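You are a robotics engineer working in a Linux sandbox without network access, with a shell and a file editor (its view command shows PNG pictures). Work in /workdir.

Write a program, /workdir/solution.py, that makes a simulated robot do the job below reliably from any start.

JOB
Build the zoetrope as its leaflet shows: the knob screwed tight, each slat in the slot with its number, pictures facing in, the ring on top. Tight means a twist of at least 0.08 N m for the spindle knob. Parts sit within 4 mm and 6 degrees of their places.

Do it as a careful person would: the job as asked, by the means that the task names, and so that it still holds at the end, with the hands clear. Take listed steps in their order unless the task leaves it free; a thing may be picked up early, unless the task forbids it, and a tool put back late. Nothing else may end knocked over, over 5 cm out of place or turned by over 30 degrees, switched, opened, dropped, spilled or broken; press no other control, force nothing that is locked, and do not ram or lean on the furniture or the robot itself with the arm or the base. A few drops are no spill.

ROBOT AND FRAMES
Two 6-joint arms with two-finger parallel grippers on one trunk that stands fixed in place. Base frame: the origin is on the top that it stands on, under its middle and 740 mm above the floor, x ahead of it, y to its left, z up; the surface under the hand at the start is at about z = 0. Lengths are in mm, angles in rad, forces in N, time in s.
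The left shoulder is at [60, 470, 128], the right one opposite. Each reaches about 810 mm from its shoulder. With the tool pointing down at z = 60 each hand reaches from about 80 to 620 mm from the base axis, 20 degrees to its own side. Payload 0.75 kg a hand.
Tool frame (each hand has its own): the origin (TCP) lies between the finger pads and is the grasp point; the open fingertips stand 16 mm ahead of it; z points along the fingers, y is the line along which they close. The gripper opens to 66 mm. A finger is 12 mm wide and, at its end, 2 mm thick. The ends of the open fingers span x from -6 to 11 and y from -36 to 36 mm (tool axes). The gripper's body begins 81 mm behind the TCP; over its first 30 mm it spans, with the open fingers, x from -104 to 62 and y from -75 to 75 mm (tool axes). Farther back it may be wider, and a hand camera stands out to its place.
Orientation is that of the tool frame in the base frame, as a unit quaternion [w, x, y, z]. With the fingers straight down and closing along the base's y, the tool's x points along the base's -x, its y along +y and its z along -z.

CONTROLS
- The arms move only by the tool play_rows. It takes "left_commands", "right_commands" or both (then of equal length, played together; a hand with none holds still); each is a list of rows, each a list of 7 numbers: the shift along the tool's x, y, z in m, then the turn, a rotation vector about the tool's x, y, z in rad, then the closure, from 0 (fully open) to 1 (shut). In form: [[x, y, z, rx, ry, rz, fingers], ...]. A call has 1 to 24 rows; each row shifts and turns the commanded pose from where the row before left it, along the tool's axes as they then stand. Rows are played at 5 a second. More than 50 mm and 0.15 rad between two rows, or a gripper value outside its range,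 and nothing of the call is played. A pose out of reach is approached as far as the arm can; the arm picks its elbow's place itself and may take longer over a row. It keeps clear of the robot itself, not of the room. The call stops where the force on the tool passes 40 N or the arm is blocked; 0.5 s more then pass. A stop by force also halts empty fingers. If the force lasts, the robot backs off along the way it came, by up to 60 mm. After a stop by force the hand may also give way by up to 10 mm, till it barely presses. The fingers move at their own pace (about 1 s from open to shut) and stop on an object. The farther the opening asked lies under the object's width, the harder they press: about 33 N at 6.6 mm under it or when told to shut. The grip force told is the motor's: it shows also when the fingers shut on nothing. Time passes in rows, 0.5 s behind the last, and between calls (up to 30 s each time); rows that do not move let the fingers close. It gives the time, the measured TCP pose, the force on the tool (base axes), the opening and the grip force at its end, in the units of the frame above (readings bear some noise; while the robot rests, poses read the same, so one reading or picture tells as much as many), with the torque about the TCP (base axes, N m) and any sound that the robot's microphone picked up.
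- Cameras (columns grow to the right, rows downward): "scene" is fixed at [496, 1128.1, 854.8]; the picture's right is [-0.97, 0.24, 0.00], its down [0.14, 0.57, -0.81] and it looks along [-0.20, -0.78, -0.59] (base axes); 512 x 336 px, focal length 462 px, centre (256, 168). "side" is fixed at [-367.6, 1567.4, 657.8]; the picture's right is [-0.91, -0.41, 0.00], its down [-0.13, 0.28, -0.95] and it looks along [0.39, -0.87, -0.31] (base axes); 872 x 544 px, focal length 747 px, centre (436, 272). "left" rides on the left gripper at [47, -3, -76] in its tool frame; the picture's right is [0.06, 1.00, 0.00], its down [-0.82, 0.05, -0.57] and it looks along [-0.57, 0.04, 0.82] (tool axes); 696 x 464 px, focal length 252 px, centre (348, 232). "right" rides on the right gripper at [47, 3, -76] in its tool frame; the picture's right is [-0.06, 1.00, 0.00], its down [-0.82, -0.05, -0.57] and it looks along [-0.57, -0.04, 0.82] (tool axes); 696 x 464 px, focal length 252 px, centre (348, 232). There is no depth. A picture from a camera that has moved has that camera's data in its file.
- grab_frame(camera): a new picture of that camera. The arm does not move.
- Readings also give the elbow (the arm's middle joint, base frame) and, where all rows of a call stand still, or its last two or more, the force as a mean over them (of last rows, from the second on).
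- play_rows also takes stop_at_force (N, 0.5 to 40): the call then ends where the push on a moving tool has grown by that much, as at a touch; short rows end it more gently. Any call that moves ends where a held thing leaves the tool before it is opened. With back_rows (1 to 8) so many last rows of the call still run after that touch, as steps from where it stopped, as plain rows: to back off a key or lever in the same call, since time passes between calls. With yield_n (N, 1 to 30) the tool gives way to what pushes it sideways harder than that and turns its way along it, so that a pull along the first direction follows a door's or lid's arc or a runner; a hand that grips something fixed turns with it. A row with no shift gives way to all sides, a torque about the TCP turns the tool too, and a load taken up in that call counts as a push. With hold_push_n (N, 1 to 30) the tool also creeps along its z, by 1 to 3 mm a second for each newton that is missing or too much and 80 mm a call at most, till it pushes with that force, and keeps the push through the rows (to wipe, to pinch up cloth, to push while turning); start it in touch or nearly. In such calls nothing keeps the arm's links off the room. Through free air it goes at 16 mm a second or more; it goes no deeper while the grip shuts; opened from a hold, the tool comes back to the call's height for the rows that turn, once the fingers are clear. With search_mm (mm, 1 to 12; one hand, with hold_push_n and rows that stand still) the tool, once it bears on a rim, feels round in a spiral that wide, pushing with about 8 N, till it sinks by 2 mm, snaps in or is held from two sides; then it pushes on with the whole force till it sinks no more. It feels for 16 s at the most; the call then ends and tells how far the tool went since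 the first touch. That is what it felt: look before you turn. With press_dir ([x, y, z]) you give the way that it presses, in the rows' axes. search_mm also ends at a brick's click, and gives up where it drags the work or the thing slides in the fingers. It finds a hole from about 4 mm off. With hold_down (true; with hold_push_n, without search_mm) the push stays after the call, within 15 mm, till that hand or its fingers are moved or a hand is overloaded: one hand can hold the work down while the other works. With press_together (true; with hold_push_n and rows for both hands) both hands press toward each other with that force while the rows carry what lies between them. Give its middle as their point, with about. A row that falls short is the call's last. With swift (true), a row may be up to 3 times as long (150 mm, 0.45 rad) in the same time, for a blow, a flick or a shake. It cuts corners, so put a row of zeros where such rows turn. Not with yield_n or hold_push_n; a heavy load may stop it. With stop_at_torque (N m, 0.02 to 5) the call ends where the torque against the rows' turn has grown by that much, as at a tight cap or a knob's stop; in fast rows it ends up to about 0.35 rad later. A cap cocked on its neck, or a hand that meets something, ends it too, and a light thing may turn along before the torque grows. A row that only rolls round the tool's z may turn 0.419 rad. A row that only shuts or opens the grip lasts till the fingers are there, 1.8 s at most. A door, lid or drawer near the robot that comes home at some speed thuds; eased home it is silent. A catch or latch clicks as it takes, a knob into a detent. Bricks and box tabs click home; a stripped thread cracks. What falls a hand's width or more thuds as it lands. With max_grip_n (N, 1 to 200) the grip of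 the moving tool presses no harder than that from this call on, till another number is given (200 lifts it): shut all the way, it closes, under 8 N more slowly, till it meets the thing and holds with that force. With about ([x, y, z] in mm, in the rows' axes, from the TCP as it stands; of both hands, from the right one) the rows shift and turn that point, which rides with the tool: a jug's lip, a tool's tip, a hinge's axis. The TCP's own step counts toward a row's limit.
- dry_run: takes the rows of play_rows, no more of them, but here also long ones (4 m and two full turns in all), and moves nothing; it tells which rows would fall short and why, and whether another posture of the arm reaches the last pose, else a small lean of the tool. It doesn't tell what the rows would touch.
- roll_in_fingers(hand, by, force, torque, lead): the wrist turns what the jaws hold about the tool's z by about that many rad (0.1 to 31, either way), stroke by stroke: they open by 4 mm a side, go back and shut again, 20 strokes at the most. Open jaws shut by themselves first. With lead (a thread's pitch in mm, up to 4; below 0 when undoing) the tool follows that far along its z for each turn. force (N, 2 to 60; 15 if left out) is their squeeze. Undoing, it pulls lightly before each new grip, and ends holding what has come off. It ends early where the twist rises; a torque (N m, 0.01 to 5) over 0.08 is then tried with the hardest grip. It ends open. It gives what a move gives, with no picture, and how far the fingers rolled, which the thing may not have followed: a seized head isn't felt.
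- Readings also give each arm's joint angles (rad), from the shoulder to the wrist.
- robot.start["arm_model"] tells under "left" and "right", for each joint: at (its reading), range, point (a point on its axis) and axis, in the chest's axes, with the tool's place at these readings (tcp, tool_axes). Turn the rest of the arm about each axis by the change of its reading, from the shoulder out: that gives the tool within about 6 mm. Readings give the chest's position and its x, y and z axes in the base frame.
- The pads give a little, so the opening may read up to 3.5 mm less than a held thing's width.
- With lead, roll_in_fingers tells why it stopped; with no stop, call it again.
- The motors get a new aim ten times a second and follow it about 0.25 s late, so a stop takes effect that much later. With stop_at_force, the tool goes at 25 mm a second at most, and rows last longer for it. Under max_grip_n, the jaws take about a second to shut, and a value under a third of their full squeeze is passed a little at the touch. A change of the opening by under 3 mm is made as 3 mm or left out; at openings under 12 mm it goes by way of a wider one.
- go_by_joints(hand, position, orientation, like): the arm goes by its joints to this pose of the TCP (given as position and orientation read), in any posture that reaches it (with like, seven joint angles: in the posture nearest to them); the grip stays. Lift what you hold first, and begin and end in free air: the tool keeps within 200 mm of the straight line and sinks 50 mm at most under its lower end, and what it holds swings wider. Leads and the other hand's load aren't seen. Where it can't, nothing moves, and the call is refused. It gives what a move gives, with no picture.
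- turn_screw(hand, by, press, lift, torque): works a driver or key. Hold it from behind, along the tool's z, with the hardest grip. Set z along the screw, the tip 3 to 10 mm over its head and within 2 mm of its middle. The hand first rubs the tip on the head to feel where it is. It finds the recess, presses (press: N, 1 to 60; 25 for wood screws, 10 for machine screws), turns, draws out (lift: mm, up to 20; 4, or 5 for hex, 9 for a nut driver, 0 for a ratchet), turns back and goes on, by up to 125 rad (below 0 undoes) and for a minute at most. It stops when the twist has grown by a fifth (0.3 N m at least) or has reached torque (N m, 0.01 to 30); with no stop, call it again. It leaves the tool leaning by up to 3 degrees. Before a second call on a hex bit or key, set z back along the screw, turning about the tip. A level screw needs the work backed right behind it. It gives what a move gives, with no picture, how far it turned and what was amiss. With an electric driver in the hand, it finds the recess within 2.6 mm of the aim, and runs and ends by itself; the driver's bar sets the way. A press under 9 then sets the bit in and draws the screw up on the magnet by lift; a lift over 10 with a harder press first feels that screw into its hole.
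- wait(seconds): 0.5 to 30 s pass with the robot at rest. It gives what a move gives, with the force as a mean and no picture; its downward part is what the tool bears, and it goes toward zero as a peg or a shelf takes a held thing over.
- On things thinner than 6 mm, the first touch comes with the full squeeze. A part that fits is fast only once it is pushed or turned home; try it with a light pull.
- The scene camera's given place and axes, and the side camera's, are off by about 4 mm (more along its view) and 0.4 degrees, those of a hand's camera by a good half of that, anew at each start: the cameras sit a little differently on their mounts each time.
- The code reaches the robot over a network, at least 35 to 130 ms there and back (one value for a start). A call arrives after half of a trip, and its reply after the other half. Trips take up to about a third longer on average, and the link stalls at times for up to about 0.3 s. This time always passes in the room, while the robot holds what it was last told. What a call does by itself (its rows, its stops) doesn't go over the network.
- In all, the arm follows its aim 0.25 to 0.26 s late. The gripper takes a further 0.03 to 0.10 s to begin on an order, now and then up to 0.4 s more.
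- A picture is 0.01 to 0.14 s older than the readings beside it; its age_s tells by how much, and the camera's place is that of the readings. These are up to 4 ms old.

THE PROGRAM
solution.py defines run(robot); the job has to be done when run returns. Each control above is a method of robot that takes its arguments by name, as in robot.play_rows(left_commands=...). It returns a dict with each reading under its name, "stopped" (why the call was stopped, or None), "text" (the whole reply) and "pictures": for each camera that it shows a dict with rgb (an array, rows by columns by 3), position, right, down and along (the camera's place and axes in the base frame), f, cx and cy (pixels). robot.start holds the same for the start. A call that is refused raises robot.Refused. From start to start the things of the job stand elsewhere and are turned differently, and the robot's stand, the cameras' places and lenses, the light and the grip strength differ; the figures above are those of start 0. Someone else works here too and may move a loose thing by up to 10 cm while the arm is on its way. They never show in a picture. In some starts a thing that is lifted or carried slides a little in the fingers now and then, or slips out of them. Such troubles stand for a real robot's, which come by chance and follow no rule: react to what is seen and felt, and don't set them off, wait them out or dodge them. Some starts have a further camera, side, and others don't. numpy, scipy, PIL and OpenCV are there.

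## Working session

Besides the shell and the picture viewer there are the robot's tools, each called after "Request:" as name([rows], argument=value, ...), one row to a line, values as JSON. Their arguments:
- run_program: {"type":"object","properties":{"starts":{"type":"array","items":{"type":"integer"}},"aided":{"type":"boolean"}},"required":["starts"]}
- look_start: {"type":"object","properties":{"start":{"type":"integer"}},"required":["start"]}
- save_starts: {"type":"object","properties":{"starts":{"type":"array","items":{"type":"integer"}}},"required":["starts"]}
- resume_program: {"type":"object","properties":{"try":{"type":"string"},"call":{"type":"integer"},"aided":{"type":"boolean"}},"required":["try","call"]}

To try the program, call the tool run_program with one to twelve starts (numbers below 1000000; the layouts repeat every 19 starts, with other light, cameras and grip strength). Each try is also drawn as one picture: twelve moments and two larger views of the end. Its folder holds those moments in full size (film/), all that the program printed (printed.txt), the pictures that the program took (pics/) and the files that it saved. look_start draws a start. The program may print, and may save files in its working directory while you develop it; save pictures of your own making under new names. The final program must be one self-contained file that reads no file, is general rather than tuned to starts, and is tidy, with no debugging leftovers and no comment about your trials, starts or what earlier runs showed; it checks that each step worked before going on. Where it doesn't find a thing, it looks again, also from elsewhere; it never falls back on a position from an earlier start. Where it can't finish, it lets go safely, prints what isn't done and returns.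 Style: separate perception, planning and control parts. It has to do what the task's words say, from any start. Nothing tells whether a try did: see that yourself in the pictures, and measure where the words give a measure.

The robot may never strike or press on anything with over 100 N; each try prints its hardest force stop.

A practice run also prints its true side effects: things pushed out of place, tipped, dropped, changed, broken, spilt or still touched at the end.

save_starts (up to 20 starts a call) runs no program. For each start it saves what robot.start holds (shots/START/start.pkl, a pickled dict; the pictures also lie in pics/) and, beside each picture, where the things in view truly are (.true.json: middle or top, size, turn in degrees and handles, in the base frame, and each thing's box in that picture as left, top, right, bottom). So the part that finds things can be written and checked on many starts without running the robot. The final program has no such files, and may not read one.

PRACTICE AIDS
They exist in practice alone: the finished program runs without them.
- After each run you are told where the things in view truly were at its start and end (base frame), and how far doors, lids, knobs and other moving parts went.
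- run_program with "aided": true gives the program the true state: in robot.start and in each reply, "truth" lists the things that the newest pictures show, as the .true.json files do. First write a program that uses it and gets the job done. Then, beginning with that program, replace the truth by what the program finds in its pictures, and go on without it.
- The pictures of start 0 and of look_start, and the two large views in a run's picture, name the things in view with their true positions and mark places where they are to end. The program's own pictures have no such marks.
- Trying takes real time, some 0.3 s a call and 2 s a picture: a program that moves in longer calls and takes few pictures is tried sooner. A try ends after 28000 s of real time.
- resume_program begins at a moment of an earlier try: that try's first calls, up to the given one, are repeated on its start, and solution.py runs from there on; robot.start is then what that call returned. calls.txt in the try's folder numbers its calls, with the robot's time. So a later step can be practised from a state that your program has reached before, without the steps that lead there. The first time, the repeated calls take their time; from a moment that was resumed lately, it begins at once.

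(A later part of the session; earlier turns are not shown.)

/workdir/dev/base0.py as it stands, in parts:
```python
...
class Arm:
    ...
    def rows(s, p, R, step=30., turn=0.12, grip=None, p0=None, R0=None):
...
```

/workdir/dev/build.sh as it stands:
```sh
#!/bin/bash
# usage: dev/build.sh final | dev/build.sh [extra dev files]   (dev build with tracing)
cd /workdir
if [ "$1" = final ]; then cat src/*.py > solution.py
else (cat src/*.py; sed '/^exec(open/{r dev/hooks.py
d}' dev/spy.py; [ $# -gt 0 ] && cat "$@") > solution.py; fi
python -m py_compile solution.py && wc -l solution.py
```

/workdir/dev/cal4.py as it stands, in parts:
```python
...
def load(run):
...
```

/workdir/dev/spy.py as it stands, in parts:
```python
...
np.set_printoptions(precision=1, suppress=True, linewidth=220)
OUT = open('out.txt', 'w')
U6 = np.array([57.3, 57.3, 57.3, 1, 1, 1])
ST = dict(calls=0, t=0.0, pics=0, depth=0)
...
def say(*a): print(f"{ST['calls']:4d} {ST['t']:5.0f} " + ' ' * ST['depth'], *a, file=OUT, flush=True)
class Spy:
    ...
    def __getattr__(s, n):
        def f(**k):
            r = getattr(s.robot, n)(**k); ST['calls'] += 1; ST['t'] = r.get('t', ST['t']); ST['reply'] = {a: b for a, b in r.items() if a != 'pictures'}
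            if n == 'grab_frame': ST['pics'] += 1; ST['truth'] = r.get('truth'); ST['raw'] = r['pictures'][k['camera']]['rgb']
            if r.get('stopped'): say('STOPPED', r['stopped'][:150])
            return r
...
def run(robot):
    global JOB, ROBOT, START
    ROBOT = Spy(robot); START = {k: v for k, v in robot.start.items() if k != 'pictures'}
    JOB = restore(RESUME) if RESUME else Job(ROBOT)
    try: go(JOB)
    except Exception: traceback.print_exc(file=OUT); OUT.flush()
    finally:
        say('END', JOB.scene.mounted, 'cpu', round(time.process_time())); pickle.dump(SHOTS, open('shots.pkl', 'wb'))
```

Request:
run_program(starts=[16,1], aided=true)

```text
start 16: the program ran to its end; ended at 101 s after 64 calls; force stops 1, the hardest at 40 N; side effects: zo foot is still touched; picture: runs/016_start16/film.png
truly, at the start (base frame, mm): zoetrope foot middle [324.0, 32.0, 47.0], turned -89.0 degrees; brass bearing middle [222.0, 68.0, 6.0], turned 33.0 degrees; slotted disc middle [237.0, 285.0, 22.0], turned 166.0 degrees; white spacer middle [284.0, 416.0, 15.0], turned -1.0 degrees; picture slat middle [496.0, -243.0, 52.0], turned -91.0 degrees; picture slat middle [487.0, 372.0, 52.0], turned -89.0 degrees; picture slat middle [494.0, -405.0, 52.0], turned -91.0 degrees; picture slat middle [490.0, 210.0, 52.0], turned -89.0 degrees; picture slat middle [485.0, 480.0, 52.0], turned -89.0 degrees; picture slat middle [497.0, -189.0, 52.0], turned -91.0 degrees; picture slat middle [488.0, 318.0, 52.0], turned -89.0 degrees; picture slat middle [495.0, -351.0, 52.0], turned -91.0 degrees; picture slat middle [486.0, 426.0, 52.0], turned -89.0 degrees; picture slat middle [498.0, -135.0, 52.0], turned -91.0 degrees; picture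 slat middle [495.0, -297.0, 52.0], turned -91.0 degrees; picture slat middle [489.0, 264.0, 52.0], turned -89.0 degrees
truly, at the end (base frame, mm): zoetrope foot middle [264.0, 18.0, 47.0], turned -95.0 degrees; brass bearing middle [215.0, 72.0, 6.0], turned 18.0 degrees; slotted disc middle [237.0, 285.0, 22.0], turned 166.0 degrees; white spacer middle [284.0, 416.0, 15.0], turned -1.0 degrees; picture slat middle [496.0, -243.0, 52.0], turned -91.0 degrees; picture slat middle [487.0, 372.0, 52.0], turned -89.0 degrees; picture slat middle [494.0, -405.0, 52.0], turned -91.0 degrees; picture slat middle [490.0, 210.0, 52.0], turned -89.0 degrees; picture slat middle [485.0, 480.0, 52.0], turned -89.0 degrees; picture slat middle [497.0, -189.0, 52.0], turned -91.0 degrees; picture slat middle [488.0, 318.0, 52.0], turned -89.0 degrees; picture slat middle [495.0, -351.0, 52.0], turned -91.0 degrees; picture slat middle [486.0, 426.0, 52.0], turned -89.0 degrees; picture slat middle [498.0, -135.0, 52.0], turned -91.0 degrees; picture slat middle [495.0, -297.0, 52.0], turned -91.0 degrees; picture slat middle [489.0, 264.0, 52.0], turned -89.0 degrees

start 1: the program ran to its end; ended at 108 s after 69 calls; force stops 1, the hardest at 40 N; side effects: zo foot is still touched; picture: runs/016_start1/film.png
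truly, at the start (base frame, mm): zoetrope foot middle [325.0, 26.0, 47.0], turned -74.0 degrees; brass bearing middle [268.0, 428.0, 15.0], turned -29.0 degrees; slotted disc middle [274.0, 234.0, 22.0], turned -169.0 degrees; white spacer middle [459.0, 216.0, 15.0], turned 93.0 degrees; picture slat middle [483.0, -234.0, 52.0], turned -85.0 degrees; picture slat middle [494.0, 356.0, 52.0], turned -85.0 degrees; picture slat middle [497.0, -395.0, 52.0], turned -85.0 degrees; picture slat middle [507.0, 194.0, 52.0], turned -85.0 degrees; picture slat middle [485.0, 463.0, 52.0], turned -85.0 degrees; picture slat middle [479.0, -180.0, 52.0], turned -85.0 degrees; picture slat middle [498.0, 302.0, 52.0], turned -85.0 degrees; picture slat middle [492.0, -341.0, 52.0], turned -85.0 degrees; picture slat middle [489.0, 410.0, 52.0], turned -85.0 degrees; picture slat middle [474.0, -126.0, 52.0], turned -85.0 degrees; picture slat middle [488.0, -287.0, 52.0], turned -85.0 degrees; picture slat middle [502.0, 248.0, 52.0], turned -85.0 degrees
truly, at the end (base frame, mm): zoetrope foot middle [282.0, 23.0, 67.0], turned -79.0 degrees; brass bearing middle [268.0, 428.0, 15.0], turned -29.0 degrees; slotted disc middle [274.0, 234.0, 22.0], turned -169.0 degrees; white spacer middle [459.0, 216.0, 15.0], turned 93.0 degrees; picture slat middle [483.0, -234.0, 52.0], turned -85.0 degrees; picture slat middle [494.0, 356.0, 52.0], turned -85.0 degrees; picture slat middle [497.0, -395.0, 52.0], turned -85.0 degrees; picture slat middle [507.0, 194.0, 52.0], turned -85.0 degrees; picture slat middle [485.0, 463.0, 52.0], turned -85.0 degrees; picture slat middle [479.0, -180.0, 52.0], turned -85.0 degrees; picture slat middle [498.0, 302.0, 52.0], turned -85.0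 degrees; picture slat middle [492.0, -341.0, 52.0], turned -85.0 degrees; picture slat middle [489.0, 410.0, 52.0], turned -85.0 degrees; picture slat middle [474.0, -126.0, 52.0], turned -85.0 degrees; picture slat middle [488.0, -287.0, 52.0], turned -85.0 degrees; picture slat middle [502.0, 248.0, 52.0], turned -85.0 degrees
```

```bash
cd /workdir && cut -c1-230 runs/016_start16/out.txt; echo; cut -c1-230 runs/016_start1/out.txt | tail -32
```

```text
   0     0  survey 
  13    18   sight v1 disc -> False None dNone
  13    18   sight v2 disc -> True fit(0.98,373) d[ 0.5 -2.5  0.1 -0.5  0.   2.2] m0 est [249.  292.   22.4] ^2.1>-101 true [237.0, 285.0, 22.0] ^0>166.0
  13    18   sight v3 disc -> True fit(1.00,349) d[ 1.8  1.2  0.1 -1.3  7.  -9.3] m4 est [233.4 282.4  20.4] ^0.3>-104 true [237.0, 285.0, 22.0] ^0>166.0
  13    18   sight v4 disc -> False fit(0.00,0) d[0. 0. 0. 0. 0. 0.]
  13    18   sight v5 disc -> False fit(0.00,0) d[0. 0. 0. 0. 0. 0.]
  13    18   sight v6 disc -> False fit(0.00,0) d[0. 0. 0. 0. 0. 0.]
  13    18   sight v1 foot -> True fit(0.99,122) d[ 0.1  0.3  0.4 10.  -8.8 -3. ] m3 est [317.9  28.1  47.5] ^0.0>0 true [324.0, 32.0, 47.0] ^0>-89.0
  13    18   sight v2 foot -> True fit(0.91,148) d[ 0.2  0.1  0.2  1.  -0.2 -0.8] m2 est [318.2  26.   47.5] ^0.0>0 true [324.0, 32.0, 47.0] ^0>-89.0
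  13    18   sight v3 foot -> True fit(1.00,52) d[ 0.2 -0.1  0.  -0.1  0.6 -1.2] m2 est [317.7  25.9  47.5] ^0.0>0 true [324.0, 32.0, 47.0] ^0>-89.0
  13    18   sight v4 foot -> False fit(0.00,0) d[0. 0. 0. 0. 0. 0.]
  13    18   sight v5 foot -> True fit(0.89,97) d[-0.  -0.  -0.2 -0.3  0.7 -0.2] m1 est [318.3  26.4  47.5] ^0.0>0 true [324.0, 32.0, 47.0] ^0>-89.0
  13    18   sight v6 foot -> True fit(0.98,98) d[-0.2 -0.   0.   0.7 -1.   1.2] m2 est [319.   26.8  47.5] ^0.0>0 true [324.0, 32.0, 47.0] ^0>-89.0
  13    18   study L disc
  15    22    sight v7 disc -> True fit(0.99,351) d[ 0.1  0.  -0.1 -0.4  0.5  0.4] m1 est [233.4 282.3  23. ] ^0.1>-104 true [237.0, 285.0, 22.0] ^0>166.0
  17    25    sight v8 disc -> True fit(0.94,303) d[-0.1  0.1 -0.  -0.7 -0.6  0.1] m1 est [233.2 282.6  23. ] ^0.1>-104 true [237.0, 285.0, 22.0] ^0>166.0
  19    28    sight v9 disc -> True fit(0.99,332) d[-0.  -0.1 -0.   0.4 -0.   0.3] m2 est [233.2 282.   23.1] ^0.1>-105 true [237.0, 285.0, 22.0] ^0>166.0
  19    28   study L foot
  21    31    sight v10 foot -> True fit(0.85,135) d[-0.   0.1  0.3 -1.1  0.6 -0.1] m3 est [317.7  26.5  47.5] ^0.0>0 true [324.0, 32.0, 47.0] ^0>-89.0
  23    33    sight v11 foot -> True fit(0.92,122) d[ 0.   0.1  0.  -0.9 -0.  -0.2] m4 est [317.2  26.2  47.5] ^0.0>0 true [324.0, 32.0, 47.0] ^0>-89.0
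  25    37    sight v12 foot -> True fit(0.92,134) d[ 0.   0.1 -0.  -0.1  0.2 -0.1] m1 est [317.5  26.5  47.5] ^0.0>0 true [324.0, 32.0, 47.0] ^0>-89.0
  38    54   sight v13 disc -> False fit(0.38,152) d[-0.4 -0.4  1.4  6.6  7.9 -7.2]
  38    54   sight v14 disc -> False fit(0.38,151) d[ 0.5  1.5 -0.8  8.  12.8 -1.4]
  38    54   sight v15 disc -> False fit(0.00,0) d[0. 0. 0. 0. 0. 0.]
  38    54   sight v16 disc -> False fit(0.00,0) d[0. 0. 0. 0. 0. 0.]
  38    54   sight v17 disc -> False fit(0.00,0) d[0. 0. 0. 0. 0. 0.]
  38    54   sight v18 disc -> False fit(0.00,0) d[0. 0. 0. 0. 0. 0.]
  38    54   sight v13 foot -> True fit(0.96,156) d[ 4.2  0.4  0.5 -3.8 38.2 16.6] m4 est [319.1  27.6  47.5] ^0.0>0 true [324.0, 32.0, 47.0] ^0>-89.0
  38    54   sight v14 foot -> True fit(0.97,157) d[-0.  -0.1 -0.1  0.8 -0.1 -0.5] m0 est [319.4  27.8  47.5] ^0.0>-0 true [324.0, 32.0, 47.0] ^0>-89.0
  38    54   sight v15 foot -> False fit(0.98,43) d[-0.2  0.1  0.3 -2.9  1.6 -1.9]
  38    54   sight v16 foot -> False fit(0.00,0) d[0. 0. 0. 0. 0. 0.]
  38    54   sight v17 foot -> True fit(0.96,129) d[-0.1  0.1  0.4 -2.6 -1.1  0.1] m1 est [320.6  28.7  47.5] ^0.0>0 true [324.0, 32.0, 47.0] ^0>-89.0
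  38    54   sight v18 foot -> True fit(1.00,49) d[ 0.   0.  -0.1  0.7  0.2  0.6] m0 est [320.5  28.7  47.5] ^0.0>0 true [324.0, 32.0, 47.0] ^0>-89.0
  38    54   study R foot
  40    60    sight v19 foot -> True fit(0.82,131) d[ 0.  -0.1 -0.2 -2.  -0.7  0.7] m5 est [318.9  27.9  47.5] ^0.0>0 true [324.0, 32.0, 47.0] ^0>-89.0
  42    62    sight v20 foot -> True fit(0.89,129) d[ 0.1 -0.  -0.   0.1 -0.1  0. ] m1 est [318.9  27.9  47.5] ^0.0>0 true [324.0, 32.0, 47.0] ^0>-89.0
  44    64    sight v21 foot -> True fit(0.82,116) d[-0.  -0.1 -0.   0.2 -0.5  0.2] m2 est [318.9  27.9  47.5] ^0.0>0 true [324.0, 32.0, 47.0] ^0>-89.0
  44    64   candidates  -> ([ 373.  -222.5    9. ])
  44    64   candidates  -> ([216.  64.   0.],[228.  86.   0.],[472. 342.   9.],[470. 392.   9.],[202.  86.   0.])
  44    64   candidates  -> ([282. 414.   9.],[ 294. -370.    9.],[ 258. -216.    9.],[610. 438.   0.],[530. 656.   0.])
  44    64   candidates  -> ([ 390. -400.    9.],[ 370. -416.    9.],[ 368. -388.    9.],[ 408. -418.    9.])
  44    64  read_racks 
  54    85  read_racks  -> None [(1, [488.0, -250.0]), (2, [485.0, 369.0]), (3, [483.0, -412.0]), (4, [487.0, 206.0]), (5, [483.0, 477.0]), (6, [490.0, -196.0]), (7, [485.0, 314.0]), (8, [484.0, -358.0]), (9, [484.0, 423.0]), (10,
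  54    85  KEPT bearing
  54    85  bring_foot_near 
  54    85   pick foot
  54    85    choose_grip foot -> (L,[ 1.8 -3.  74. ]^180.0>120,29.74) tool [320.6  24.9  74. ]^0.0>-60
  58    93    sight v26 foot -> True fit(0.93,136) d[-0.   0.1 -0.  -0.4  0.2 -0.2] m3 est [318.8  27.9  47.5] ^0.0>0 true [324.0, 32.0, 47.0] ^0>-89.0
  58    93    refit v26 foot -> True fit(0.93,136) d[-0.   0.1 -0.  -0.4  0.2 -0.2] est [318.8  27.9  47.5] ^0.0>0 true [324.0, 32.0, 47.0] ^0>-89.0
  62    97    close_on L -> True gap 7.8 off [ 1.3  0.5 -0.1 -0.6  0.5 -3.2]
  63    99   put_down L [205.   0.   0.]^0.0>-15
  64   101    STOPPED stopped in row 5 (left hand): the force on the tool passed its limit at 40 N (the readings are from after the stop); the commanded pose is now the mea
  64   101    TROUBLE put_down the left hand was stopped on its way
Traceback (most recent call last):
  File "solution.py", line 2321, in run
    try: go(JOB)
         ~~^^^^^
  File "solution.py", line 2316, in go
    def go(job): job.build()
                 ~~~~~~~~~^^
  File "solution.py", line 2204, in build
    self.mount(name)
    ~~~~~~~~~~^^^^^^
  File "solution.py", line 2313, in mount
    return _mount(self, name)
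  File "solution.py", line 2189, in mount
    self.fitter.bring_foot_near()
    ~~~~~~~~~~~~~~~~~~~~~~~~~~~^^
  File "solution.py", line 2241, in w
    try: r = f(*a, **k)
             ~^^^^^^^^^
  File "solution.py", line 1913, in bring_foot_near
    self.put_down(arm, choose_placing(self.planner, arm, pose(self.scene.axis if site is None else site))[1])
    ~~~~~~~~~~~~~^^^^^^^^^^^^^^^^^^^^^^^^^^^^^^^^^^^^^^^^^^^^^^^^^^^^^^^^^^^^^^^^^^^^^^^^^^^^^^^^^^^^^^^^^^^^
  File "solution.py", line 2241, in w
    try: r = f(*a, **k)
             ~^^^^^^^^^
  File "solution.py", line 1873, in put_down
    self.mover.travel(arm, shifted(tool, 40 * Z))
    ~~~~~~~~~~~~~~~~~^^^^^^^^^^^^^^^^^^^^^^^^^^^^
  File "solution.py", line 1488, in travel
    raise Trouble(f"the {arm.side} hand was stopped on its way")
<run_path>.Trouble: the left hand was stopped on its way
  64   101  END ['foot'] cpu 16

  69   108    TROUBLE put_down the left hand was stopped on its way
Traceback (most recent call last):
  File "solution.py", line 2321, in run
    try: go(JOB)
         ~~^^^^^
  File "solution.py", line 2316, in go
    def go(job): job.build()
                 ~~~~~~~~~^^
  File "solution.py", line 2204, in build
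    self.mount(name)
    ~~~~~~~~~~^^^^^^
  File "solution.py", line 2313, in mount
    return _mount(self, name)
  File "solution.py", line 2189, in mount
    self.fitter.bring_foot_near()
    ~~~~~~~~~~~~~~~~~~~~~~~~~~~^^
  File "solution.py", line 2241, in w
    try: r = f(*a, **k)
             ~^^^^^^^^^
  File "solution.py", line 1913, in bring_foot_near
    self.put_down(arm, choose_placing(self.planner, arm, pose(self.scene.axis if site is None else site))[1])
    ~~~~~~~~~~~~~^^^^^^^^^^^^^^^^^^^^^^^^^^^^^^^^^^^^^^^^^^^^^^^^^^^^^^^^^^^^^^^^^^^^^^^^^^^^^^^^^^^^^^^^^^^^
  File "solution.py", line 2241, in w
    try: r = f(*a, **k)
             ~^^^^^^^^^
  File "solution.py", line 1873, in put_down
    self.mover.travel(arm, shifted(tool, 40 * Z))
    ~~~~~~~~~~~~~~~~~^^^^^^^^^^^^^^^^^^^^^^^^^^^^
  File "solution.py", line 1488, in travel
    raise Trouble(f"the {arm.side} hand was stopped on its way")
<run_path>.Trouble: the left hand was stopped on its way
  69   108  END ['foot'] cpu 17
```

```bash
cd /workdir && tail -12 runs/016_start16/calls.txt | cut -c1-400; sed -n '/KEPT/,/TROUBLE/p' runs/016_start1/out.txt | cut -c1-220; cat runs/016_start1/printed.txt | tail -5; cat dev/load.py
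```

```text
53 85.1 s play_rows
54 85.1 s grab_frame
55 87.3 s play_rows
56 89.7 s play_rows
57 92.9 s play_rows
58 92.9 s grab_frame
59 94.2 s play_rows
60 95.3 s play_rows
61 96.0 s play_rows
62 97.4 s play_rows
63 99.4 s play_rows
64 101.1 s play_rows
  54    88  KEPT bearing
  54    88  bring_foot_near 
  54    88   pick foot
  54    88    choose_grip foot -> (L,[ 1.8 -3.  74. ]^180.0>120,29.74) tool [324.7  20.5  74. ]^0.0>-60
  58    96    sight v26 foot -> True fit(0.79,117) d[-0.   0.2 -0.  -0.6  0.1 -0.4] m6 est [322.9  23.5  47.5] ^0.0>0 true [325.0, 26.0, 47.0] ^0>-74.0
  58    96    refit v26 foot -> True fit(0.79,117) d[-0.   0.2 -0.  -0.6  0.1 -0.4] est [322.9  23.5  47.5] ^0.0>0 true [325.0, 26.0, 47.0] ^0>-74.0
  67   104    close_on L -> True gap 7.8 off [-0.3 -0.3 -0.   0.2 -1.3  1. ]
  68   106   put_down L [205.  -0.   0.]^0.0>-15
  69   108    STOPPED stopped in row 5 (left hand): the force on the tool passed its limit at 40 N (the readings are from after the stop); the commanded pose is now the mea
  69   108    TROUBLE put_down the left hand was stopped on its way
import os, glob, pickle
os.environ['OMP_NUM_THREADS']='1'; os.environ['OPENBLAS_NUM_THREADS']='1'
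for _f in sorted(glob.glob('/workdir/src/*.py')): exec(compile(open(_f).read(), _f, 'exec'))
np.set_printoptions(precision=2, suppress=True, linewidth=220)
def overlay(v, items, box=None, k=2, gamma=1):
    im = cv2.resize((255*(v.rgb/255)**gamma).astype(np.uint8), None, fx=k, fy=k, interpolation=cv2.INTER_CUBIC)
    for P, col in zip(items, [(0,255,255),(255,0,255),(0,0,255),(0,255,0)]*9):
        for p in v.project(P):
            if np.all(np.abs(p) < 5000): cv2.circle(im, (int((p[0] + .5) * k), int((p[1] + .5) * k)), 1, col, -1)
    if box is not None:
        x0,y0,x1,y1=[int(b) for b in box]; im=cv2.copyMakeBorder(im,400*k,400*k,400*k,400*k,cv2.BORDER_CONSTANT)[(y0+400)*k:(y1+400)*k, (x0+400)*k:(x1+400)*k]
    return im
def around(v,p,r): u=np.clip(v.project(p),-100,800).astype(int); return (u[0]-r,u[1]-r,u[0]+r,u[1]+r)
def sheet(ims, cols, out='/workdir/tmp/m.png', scale=1):
    h=max(i.shape[0] for i in ims); w=max(i.shape[1] for i in ims); M=np.zeros((h*((len(ims)+cols-1)//cols),w*cols,3),np.uint8)
    for j,i in enumerate(ims): M[j//cols*h:j//cols*h+i.shape[0],j%cols*w:j%cols*w+i.shape[1]]=i
    if scale!=1: M=cv2.resize(M,None,fx=scale,fy=scale,interpolation=cv2.INTER_AREA)
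    cv2.imwrite(out,M[...,::-1])
def pts(shape,T,v): return placed(shape(carry(inverse(T),v.eye)),T).points
def load_log(run): return pickle.load(open(f'/workdir/runs/{run}/log.pkl','rb'))
class Replay:
    def __init__(s,L): s.start=L[0][2]
    def grab_frame(s,**k): return s.next
def views_of(run):
    L=load_log(run); st=L[0][2]; C=Calibration({s:Chain(st['arm_model'][s],pose(st['chest position'])) for s in SIDES}); R=Replay(L); A={s:Arm(R,s,C) for s in SIDES}; V=[]; tr=st.get('truth')
    for i,(n,k,r,tag) in enumerate(L):
        if 'left_position' in r:
            for a in A.values(): a.take(r)
        if n=='grab_frame' and k['camera'] in SIDES:
            R.next=r; v=A[k['camera']].look(); v.truth=r.get('truth'); v.call=i; v.tag=tag; V.append(v)
    return st,C,V
```

View /workdir/runs/016_start16/film.png

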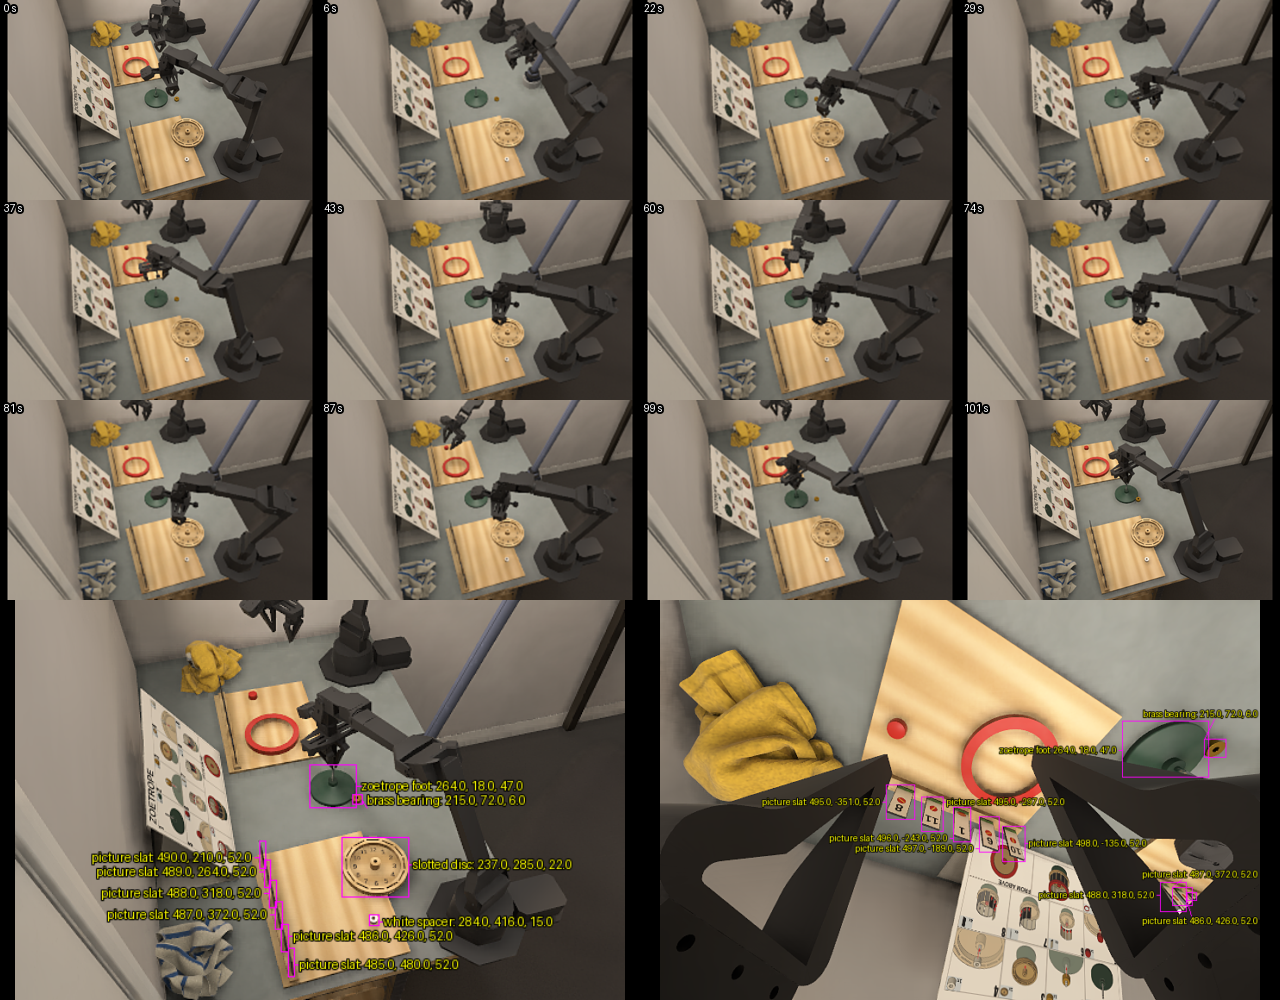

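```bash
cd /workdir && python - <<'E'
import re
s=open('dev/spy.py').read()
s=s.replace("            if r.get('stopped'):","""            if n == 'play_rows':
                sd = 'left' if 'left_commands' in k else 'right'; rows = np.array(k[sd + '_commands'])
                print(ST['calls'], sd[0], len(rows), np.array(r[sd + '_position']), 'F', np.array(r[sd + '_contact_force']), 'M', r[sd + '_moment'], 'gap', r[sd + '_finger_gap'], 'sum', rows[:, :3].sum(0) * 1000, rows[:, 3:6].sum(0) * 57.3, 'j', r[sd + '_joint angles'], {a: b for a, b in k.items() if 'commands' not in a} or '', file=MOV, flush=True)
            if r.get('stopped'):""")
s=s.replace("OUT = open('out.txt', 'w')","OUT = open('out.txt', 'w'); MOV = open('moves.txt', 'w')")
s=s.replace("except Exception: traceback.print_exc(file=OUT); OUT.flush()","except Exception as e:\n        say('EXC', repr(e), [(f.name, f.lineno) for f in traceback.extract_tb(e.__traceback__) if f.name not in ('w', 'run', 'go')])")
open('dev/spy.py','w').write(s)
E
echo "RESUME='016_start16/k_bearing'" > tmp/r.py; dev/build.sh tmp/r.py
```

```text
2329 solution.py
```

Request:
resume_program(try="016_start16", call=54, aided=true)

```text
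start 16: the program ran to its end; ended at 109 s after 20 calls; force stops 1, the hardest at 40 N; side effects: zo foot is still touched; picture: runs/017_start16/film.png
truly, at the start (base frame, mm): zoetrope foot middle [324.0, 32.0, 47.0], turned -89.0 degrees; brass bearing middle [222.0, 68.0, 6.0], turned 33.0 degrees; slotted disc middle [237.0, 285.0, 22.0], turned 166.0 degrees; white spacer middle [284.0, 416.0, 15.0], turned -1.0 degrees; picture slat middle [496.0, -243.0, 52.0], turned -91.0 degrees; picture slat middle [487.0, 372.0, 52.0], turned -89.0 degrees; picture slat middle [494.0, -405.0, 52.0], turned -91.0 degrees; picture slat middle [490.0, 210.0, 52.0], turned -89.0 degrees; picture slat middle [485.0, 480.0, 52.0], turned -89.0 degrees; picture slat middle [497.0, -189.0, 52.0], turned -91.0 degrees; picture slat middle [488.0, 318.0, 52.0], turned -89.0 degrees; picture slat middle [495.0, -351.0, 52.0], turned -91.0 degrees; picture slat middle [486.0, 426.0, 52.0], turned -89.0 degrees; picture slat middle [498.0, -135.0, 52.0], turned -91.0 degrees; picture slat middle [495.0, -297.0, 52.0], turned -91.0 degrees; picture slat middle [489.0, 264.0, 52.0], turned -89.0 degrees
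truly, at the end (base frame, mm): zoetrope foot middle [248.0, 11.0, 47.0], turned -85.0 degrees; brass bearing middle [211.0, 75.0, 6.0], turned 9.0 degrees; slotted disc middle [237.0, 285.0, 22.0], turned 166.0 degrees; white spacer middle [284.0, 416.0, 15.0], turned -1.0 degrees; picture slat middle [496.0, -243.0, 52.0], turned -91.0 degrees; picture slat middle [487.0, 372.0, 52.0], turned -89.0 degrees; picture slat middle [494.0, -405.0, 52.0], turned -91.0 degrees; picture slat middle [490.0, 210.0, 52.0], turned -89.0 degrees; picture slat middle [485.0, 480.0, 52.0], turned -89.0 degrees; picture slat middle [497.0, -189.0, 52.0], turned -91.0 degrees; picture slat middle [488.0, 318.0, 52.0], turned -89.0 degrees; picture slat middle [495.0, -351.0, 52.0], turned -91.0 degrees; picture slat middle [486.0, 426.0, 52.0], turned -89.0 degrees; picture slat middle [498.0, -135.0, 52.0], turned -91.0 degrees; picture slat middle [495.0, -297.0, 52.0], turned -91.0 degrees; picture slat middle [489.0, 264.0, 52.0], turned -89.0 degrees
```

```bash
cd /workdir && cat runs/017_start16/moves.txt | cut -c1-260; cut -c1-200 runs/017_start16/out.txt; grep -n "def \|foot" dev/e7.py dev/e8.py | head -40; cat dev/x0.py | head -80
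```

```text
55 l 2 [305.  343.9 256.3] F [-3.8  2.8 -4.9] M [-0.17, -0.19, 0.01] gap 30.0 sum [0. 0. 0.] [-0. -0. -0.] j [0.503, -0.278, 0.0, 1.772, -0.038, 1.641, 0.045] 
56 r 9 [ 308.1 -328.9  262.7] F [ 0.3  1.  -4.1] M [0.01, -0.22, -0.03] gap 66.0 sum [  73.9  -60.5 -122.3] [ -1.5  35.1 -12.4] j [0.496, -0.288, 0.0, 1.761, 0.03, 1.595, -0.007] 
57 l 13 [325.3  27.5 116.7] F [-5.8 11.3 -2.1] M [0.24, 0.14, -0.05] gap 30.0 sum [-228.5 -241.5  134.8] [ 0.8 -1.6 31.5] j [1.047, 0.592, 0.0, 1.07, -0.04, 1.48, 0.044] 
59 l 3 [325.9  25.5  86.9] F [ 1.6 -1.8  3.8] M [0.22, 0.19, 0.01] gap 30.0 sum [ 2.8  0.7 35.5] [ 0.3  0.1 -0.2] j [1.047, 0.606, 0.0, 1.147, -0.04, 1.374, 0.047] 
60 l 1 [326.8  26.   81.5] F [  6.8 -12.1   0.3] M [0.17, 0.18, 0.02] gap 30.0 sum [-1.4  1.4 -9.8] [-0.4 -1.9 -0.2] j [1.047, 0.606, 0.0, 1.166, -0.045, 1.349, 0.054] 
61 l 1 [326.4  24.9  83.1] F [ 3.6 -7.3 -2.8] M [-0.16, -0.1, -0.04] gap 30.0 sum [-0.1 -1.5 -2.2] [ 0.5 -0.5  0.3] j [1.047, 0.595, 0.0, 1.18, -0.04, 1.33, 0.047] 
62 l 1 [325.4  26.8  83.3] F [ 2.6 -4.8 -3.5] M [-0.06, -0.01, -0.03] gap 30.0 sum [-0.5  0.6 -3.4] [-0.1 -0.3 -0.3] j [1.047, 0.593, 0.0, 1.18, -0.04, 1.34, 0.047] 
63 l 1 [326.9  24.1  87.1] F [  6.3 -13.1  -1. ] M [0.23, 0.12, 0.02] gap 30.0 sum [-2.   0.  -1.2] [ 0.1 -0.7  0.1] j [1.047, 0.586, 0.0, 1.18, -0.04, 1.326, 0.051] 
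64 l 1 [327.   24.3  87.1] F [ 3.  -6.1  1.8] M [-0.16, -0.1, -0.01] gap 30.0 sum [ 3.4 -0.3 10.8] [-0.   1.7  0.1] j [1.045, 0.586, 0.0, 1.182, -0.04, 1.326, 0.051] 
65 l 1 [326.   26.6  85. ] F [-0.3  1.2 -0.2] M [-0.2, -0.13, 0.02] gap 30.0 sum [0.9 0.2 0.7] [-0.   0.3  0.1] j [1.045, 0.586, 0.0, 1.189, -0.04, 1.328, 0.044] 
66 l 1 [325.1  26.7  85.3] F [-2.4  5.7 -4.3] M [-0.2, -0.2, -0.04] gap 30.0 sum [-2.5 -0.5 -6.8] [ 0.3 -1.1 -0.4] j [1.045, 0.586, 0.0, 1.187, -0.037, 1.333, 0.045] 
67 l 1 [326.7  25.8  85.5] F [ 2.3 -3.3  0.1] M [-0.05, 0.05, -0.01] gap 30.0 sum [0.9 1.3 2.5] [-0.4  0.1  0.3] j [1.045, 0.586, 0.0, 1.187, -0.04, 1.328, 0.045] 
68 l 3 [326.4  27.4  76.8] F [-3.4  5.1  1.8] M [0.08, 0.05, 0.01] gap 30.0 sum [ 2.7 -0.8 16.6] [0.1 2.1 0.1] j [1.045, 0.604, 0.0, 1.185, -0.042, 1.332, 0.045] 
69 l 1 [326.3  27.4  75.3] F [-1.3  1.   1.3] M [0.1, 0.02, 0.02] gap 30.0 sum [0.8 0.5 1.4] [-0.1  0.4 -0. ] j [1.044, 0.606, 0.0, 1.185, -0.042, 1.332, 0.045] 
70 l 1 [326.3  27.5  75.2] F [-0.8  1.1  2. ] M [0.09, 0.06, 0.01] gap 30.0 sum [-0.  -0.1 -0. ] [ 0.  0. -0.] j [1.044, 0.606, 0.0, 1.185, -0.042, 1.332, 0.045] 
71 l 1 [326.3  27.5  75.1] F [-1.   2.7  0.4] M [-0.13, -0.06, 0.01] gap 30.0 sum [-0.2  0.1 -1.4] [ 0.  -0.2 -0. ] j [1.044, 0.607, 0.0, 1.187, -0.042, 1.332, 0.045] 
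72 l 2 [324.7  27.4  74.4] F [-7.1 10.7 -0.2] M [-0.3, -0.16, -0.03] gap 7.8 sum [0. 0. 0.] [0. 0. 0.] j [1.047, 0.607, 0.0, 1.185, -0.04, 1.335, 0.045] 
73 l 7 [325.7  31.4 102.8] F [ -1.8   1.8 -17. ] M [-0.2, -0.24, -0.01] gap 7.9 sum [ -2.3   3.3 -56.4] [-0.  -1.1 -0.4] j [1.04, 0.609, 0.0, 1.089, -0.04, 1.471, 0.044] 
74 l 6 [249.1   4.3 108.1] F [-10.2  14.8  -2.7] M [-0.1, -0.06, -0.01] gap 7.2 sum [  24.8 -120.3   -8.6] [ 0.7 -1.9 15.6] j [1.199, 0.59, 0.0, 1.103, -0.037, 1.506, 0.023] 
  54     0  KEPT bearing
  54     0  bring_foot_near 
  54     0   pick foot
  54     0    choose_grip foot -> (L,[ 1.8 -3.  74. ]^180.0>120,29.74) tool [320.6  24.9  74. ]^0.0>-60
  58    93    sight v26 foot -> True fit(0.92,134) d[-0.   0.   0.  -0.1  0.4  0. ] m2 est [318.8  27.9  47.5] ^0.0>0 true [324.0, 32.0, 47.0] ^0>-89.0
  58    93    refit v26 foot -> True fit(0.92,134) d[-0.   0.   0.  -0.1  0.4  0. ] est [318.8  27.9  47.5] ^0.0>0 true [324.0, 32.0, 47.0] ^0>-89.0
  72   105    close_on L -> True gap 7.8 off [ 0.2 -0.2 -0.1 -0.9  1.2  0.6]
  73   107   put_down L [205.   0.   0.]^0.0>-15
  74   109    STOPPED stopped in row 5 (left hand): the force on the tool passed its limit at 40 N (the readings are from after the stop); the commanded pose is now the mea
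  74   109    TROUBLE put_down the left hand was stopped on its way
  74   109  EXC Trouble('the left hand was stopped on its way') [('build', 2204), ('mount', 2316), ('mount', 2189), ('bring_foot_near', 1913), ('put_down', 1873), ('travel', 1488)]
  74   109  END ['foot'] cpu 2
dev/e7.py:1:def go(robot):
dev/e7.py:6:    t = T['zoetrope foot']; C.set_landmark('foot', pose((*t['centre'][:2], 0)), spread(.01 * DEG, (1.5, 1.5, .1)))
dev/e7.py:7:    refind_foot(L, C, COLLAR_TOP)
dev/e7.py:14:        F = lambda: C.landmarks['foot'][:3, 3]; hd = bearing_to(L, F())
dev/e7.py:20:            if top < 40: see_foot(L, C, foot_outline, v, (3, 2, 1.5))
dev/e7.py:32:            say('disc', C.landmarks['disc'][:3, 3], C.landmarks['disc'][:3, 2], F()); C.set_landmark('foot', pose(C.landmarks['disc'][:3, 3] * (1, 1, 0)), spread(.01 * DEG, (.3, .3, .1)))
dev/e7.py:34:            robot.tag = 'move foot'; say('== move', len(LOG))
dev/e7.py:38:            C.set_landmark('foot', pose((240, 10, 0)), spread(.01 * DEG, (3, 3, .1))); refind_foot(L, C, top); see_foot(L, C, lambda e: joined([foot_base_outline(e), spindle_outline(e, top)])); state(robot)
dev/e8.py:2:    def __init__(s, robot, run):
dev/e8.py:4:    def __getattr__(s, n):
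dev/e8.py:5:        def f(**k):
dev/e8.py:10:def red_mask(v):
dev/e8.py:12:def go(robot):
OUT = open('out.txt', 'w')
def say(*a): print(*a, file=OUT, flush=True)
U6 = np.array([57.3, 57.3, 57.3, 1, 1, 1])
def look_pose(side, P, axes, d, u=348, v=100):
    ray = CAMERA[side][:3, :3] @ unit([(u - 348) / 251.5, (v - 232) / 251.5, 1])
    return pose(np.array(P) - axes @ (CAMERA[side][:3, 3] + d * ray), axes)
def bearing_to(a, P): return heading(np.array(P) - a.chain.shoulder)
def travel(a, T, z=230):
    def via(T):
        d = T[:3, 3] - a.chain.shoulder; r = min(length(d[:2]), 470)
        return a.joints_for(pose(a.chain.shoulder * (1, 1, 0) + r * toward(heading(d)) + max(z, T[2, 3]) * Z, T[:3, :3]))
    a.follow([via(a.tool), via(T), a.joints_for(T)])
def setup(robot):
    st = robot.start; C = Calibration({s: Chain(st['arm_model'][s], pose(st['chest position'])) for s in SIDES})
    A = {s: Arm(robot, s, C) for s in SIDES}
    for s in SIDES:
        f = fit_outline([View(st['pictures'][s], C.mount(s))], lambda e: finger_outline(66), np.eye(4), spread(.3 * DEG, 2.5), (10, 6, 3, 2, 1.5)); C.observe_fingers(s, f)
    return C, A
def see_disc(a, C, shape=disc_outline, blobs=True):
    v = a.look(); D = C.landmarks['disc']; cov = C.doubt(v, D[:3, 3], 'disc'); g = None
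    s = spot_disc(v, D[2, 3]) if blobs else None
    if s is not None:
        R, p, px = s; k = round(wrapped(heading(D[:3, 0]) - heading(R[:3, 0])) / (30 * DEG))
        g = fit_points(v, p @ turn(k * 30 * DEG * Z), px, D, cov)
    f = fit_outline([v], shape, D, cov, guess=g); d = twist_between(D, f.pose); ok = C.observe(v, 'disc', f)
    say('disc', s is not None, d * U6, round(f.share, 2), ok, round(C.misfit)); return C.refresh(v)
def see_foot(a, C, shape=foot_outline, v=None, reaches=(6, 4, 2, 1.5)):
    v = v or a.look(); F = C.landmarks['foot']; f = fit_outline([v], shape, F, C.doubt(v, F[:3, 3], 'foot'), reaches); d = twist_between(F, f.pose)
    ok = C.observe(v, 'foot', f); say('foot', d * U6, round(f.share, 2), f.count, ok, round(C.misfit)); return C.refresh(v)
def calibrate(a, C, looks=((0, 0, 260), (35, 15, 230), (-35, -10, 230))):
    for yaw, lean, d in looks:
        P = C.landmarks['disc'][:3, 3]
        T = look_pose(a.side, P, tool_axes(bearing_to(a, P) + yaw * DEG, lean * DEG), d, v=90)
        if C.joints_for(a.side, T, .05) is None: say('skip look'); continue
        a.follow([a.joints_for(T)]); see_disc(a, C)
def drop(a, depth, rows=3, free=False):
    r = length((a.tool[:3, 3] - a.chain.shoulder)[:2]); a.nudge(np.eye(6)[1] * depth / r, rows, free)
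def above(a, T, depth):
    q = a.joints_for(T); q[1] -= depth / length((T[:3, 3] - a.chain.shoulder)[:2])
    return a.calibration.true_tool(a.side, q, a.chain.forward(q))
def tol(t, yaw, xy, z): return np.array([t * DEG, t * DEG, yaw * DEG, xy, xy, z])
def extra(r): return [l for l in r['text'].split('\n') if not l.startswith(('left_', 'right_', 'chest', 't:', 'stops so')) and 'joints allow' not in l]
def state(robot): say([(k.split()[-1], t['centre'], t['yaw'], t['tilt']) for k, t in robot.truths.items() if 'slat' not in k])
def level(H, P, yaw, lean=0):
    Tl = pose((0, 0, 0), tool_axes(yaw, lean)); Tl[:3, :3] = turn_onto((Tl @ H)[:3, 2], Z) @ Tl[:3, :3]
    return shifted(Tl, P - (Tl @ H)[:3, 3])
def pick(a, shape, B, grasp_z, yaw, gap=50, cov=spread(.5 * DEG, (3, 3, 1))):
    def grasp(B): return pose(B[:3, 3] + grasp_z * Z, tool_axes(yaw)) @ pose((-PAD_MIDDLE, 0, 0))
    travel(a, shifted(grasp(B), 45 * Z)); a.set_gap(gap)
    v = a.look(); f = fit_outline([v], shape, B, cov, (12, 8, 5, 3, 2, 1.5)); say('pick', twist_between(B, f.pose) * U6, f.share, f.count); B = f.pose
    G = grasp(B); a.glide(shifted(G, 12 * Z)); a.settle(above(a, G, 12), tol(1.5, 3, .8, 2)); drop(a, 12, free=True); say('at grasp', twist_between(G, a.tool) * U6)
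    a.set_gap(0); say('gap', a.gap, a.reply[a.side + '_finger_force']); return inverse(a.tool) @ B
def in_hand(a, shape, H):
    v = a.look(); f = fit_outline([v], shape, v.tool @ H, spread(1.5 * DEG, 1.5), (8, 5, 3, 2, 1.5)); say('in hand', twist_between(v.tool @ H, f.pose) * U6, round(f.share, 2), f.count)
    return inverse(v.tool) @ f.pose, v
def refind_foot(a, C, top, big=2):
    P = C.landmarks['foot'][:3, 3] + 30 * Z; C.loosen('foot', spread(0, (big, big, 0)))
    travel(a, look_pose(a.side, P, tool_axes(bearing_to(a, P), 10 * DEG), 200, v=110), 160)
    see_foot(a, C, lambda e: joined([foot_base_outline(e), spindle_outline(e, top)]), None, (10, 6, 4, 2, 1.5))
def slat_in_hand(a, H, v=None):
    v = v or a.look(); T = v.tool @ H; g = v.tool[:3, 3] + 8 * v.tool[:3, 2] - T[:3, 3]
    M = np.block([[np.eye(3), np.zeros((3, 3))], [cross_matrix(g), np.eye(3)]]) @ np.kron(np.eye(2), v.tool[:3, :3])
    cov = M @ spread((.4 * DEG, 1 * DEG, .4 * DEG), (1, .5, .7)) @ M.T
    f = fit_outline([v], lambda e: slat_outline(e, 0, 66), T, cov, (5, 3, 2, 1.5)); H = inverse(v.tool) @ f.pose
    say('in hand', H[:3, 3], H[:3, 2] * 57, H[:3, 0] * 57, round(f.share, 2), f.count); return H, v
```

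```bash
cd /workdir && sed -n 33,39p dev/e7.py; python - <<'E'
import pickle,numpy as np
np.set_printoptions(precision=1,suppress=True,linewidth=200)
L=pickle.load(open('runs/008_start16/log.pkl','rb'))
for i,(n,k,r,tag) in enumerate(L):
    if tag=='move foot' and n=='play_rows':
        rows=np.array(k['left_commands']); print(i,len(rows),r['left_position'],r['left_contact_force'],r['left_finger_gap'],rows[:,:3].sum(0)*1000)
E
```

```text
        if top < 50:
            robot.tag = 'move foot'; say('== move', len(LOG))
            G = pose(F() + 72 * Z, tool_axes(hd)) @ pose((-PAD_MIDDLE, 0, 0)); L.glide(G); L.settle(G, tol(1, 3, .6, 3)); L.set_gap(0); say(L.gap)
            L.glide(shifted(G, 15 * Z)); L.call('wait', seconds=1); say('weight', L.force, twist_between(shifted(G, 15 * Z), L.tool) * U6); L.look()
            to = np.array([240, 10, 0]) - F(); L.glide(shifted(G, 15 * Z + to)); L.settle(shifted(G, 6 * Z + to), tol(.7, 3, 2, 2)); drop(L, 8); L.set_gap(40); L.glide(shifted(L.tool, 60 * Z))
            C.set_landmark('foot', pose((240, 10, 0)), spread(.01 * DEG, (3, 3, .1))); refind_foot(L, C, top); see_foot(L, C, lambda e: joined([foot_base_outline(e), spindle_outline(e, top)])); state(robot)
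    robot.tag = 'end'; say('== end', len(LOG))
49 7 [325.9, 26.6, 74.5] [0.9, -3.1, 4.0] 50.3 [ 3.4 -4.6 86.4]
50 1 [325.7, 25.9, 73.4] [0.4, -1.3, 3.5] 50.3 [-2.  -0.9  0.3]
51 2 [326.1, 26.1, 72.8] [-1.6, 4.0, 3.4] 7.8 [0. 0. 0.]
52 1 [324.3, 29.9, 76.4] [-4.0, 10.1, -13.9] 7.7 [ -1.    0.1 -25.8]
55 8 [248.2, 4.6, 78.0] [12.5, -26.0, -11.5] 7.8 [ 24.  -85.2 -19.8]
56 1 [243.9, 4.0, 78.2] [12.3, -23.4, -9.9] 7.8 [ 2.4 -5.   1.8]
57 1 [242.2, 3.8, 78.2] [10.7, -22.1, -10.2] 7.8 [ 0.8 -1.1  0.3]
58 3 [241.2, 3.7, 78.4] [3.8, -4.2, -7.3] 7.8 [ 0.2  2.  15.7]
59 2 [236.3, 1.0, 80.1] [3.4, -8.8, -2.0] 39.8 [0. 0. 0.]
60 6 [231.7, 0.6, 160.3] [0.2, -0.3, -4.8] 39.8 [ -4.1  -1.9 -82.2]
61 5 [234.9, 14.1, 159.4] [-4.5, 9.8, -4.1] 39.8 [10.4 13.3 15.6]
```

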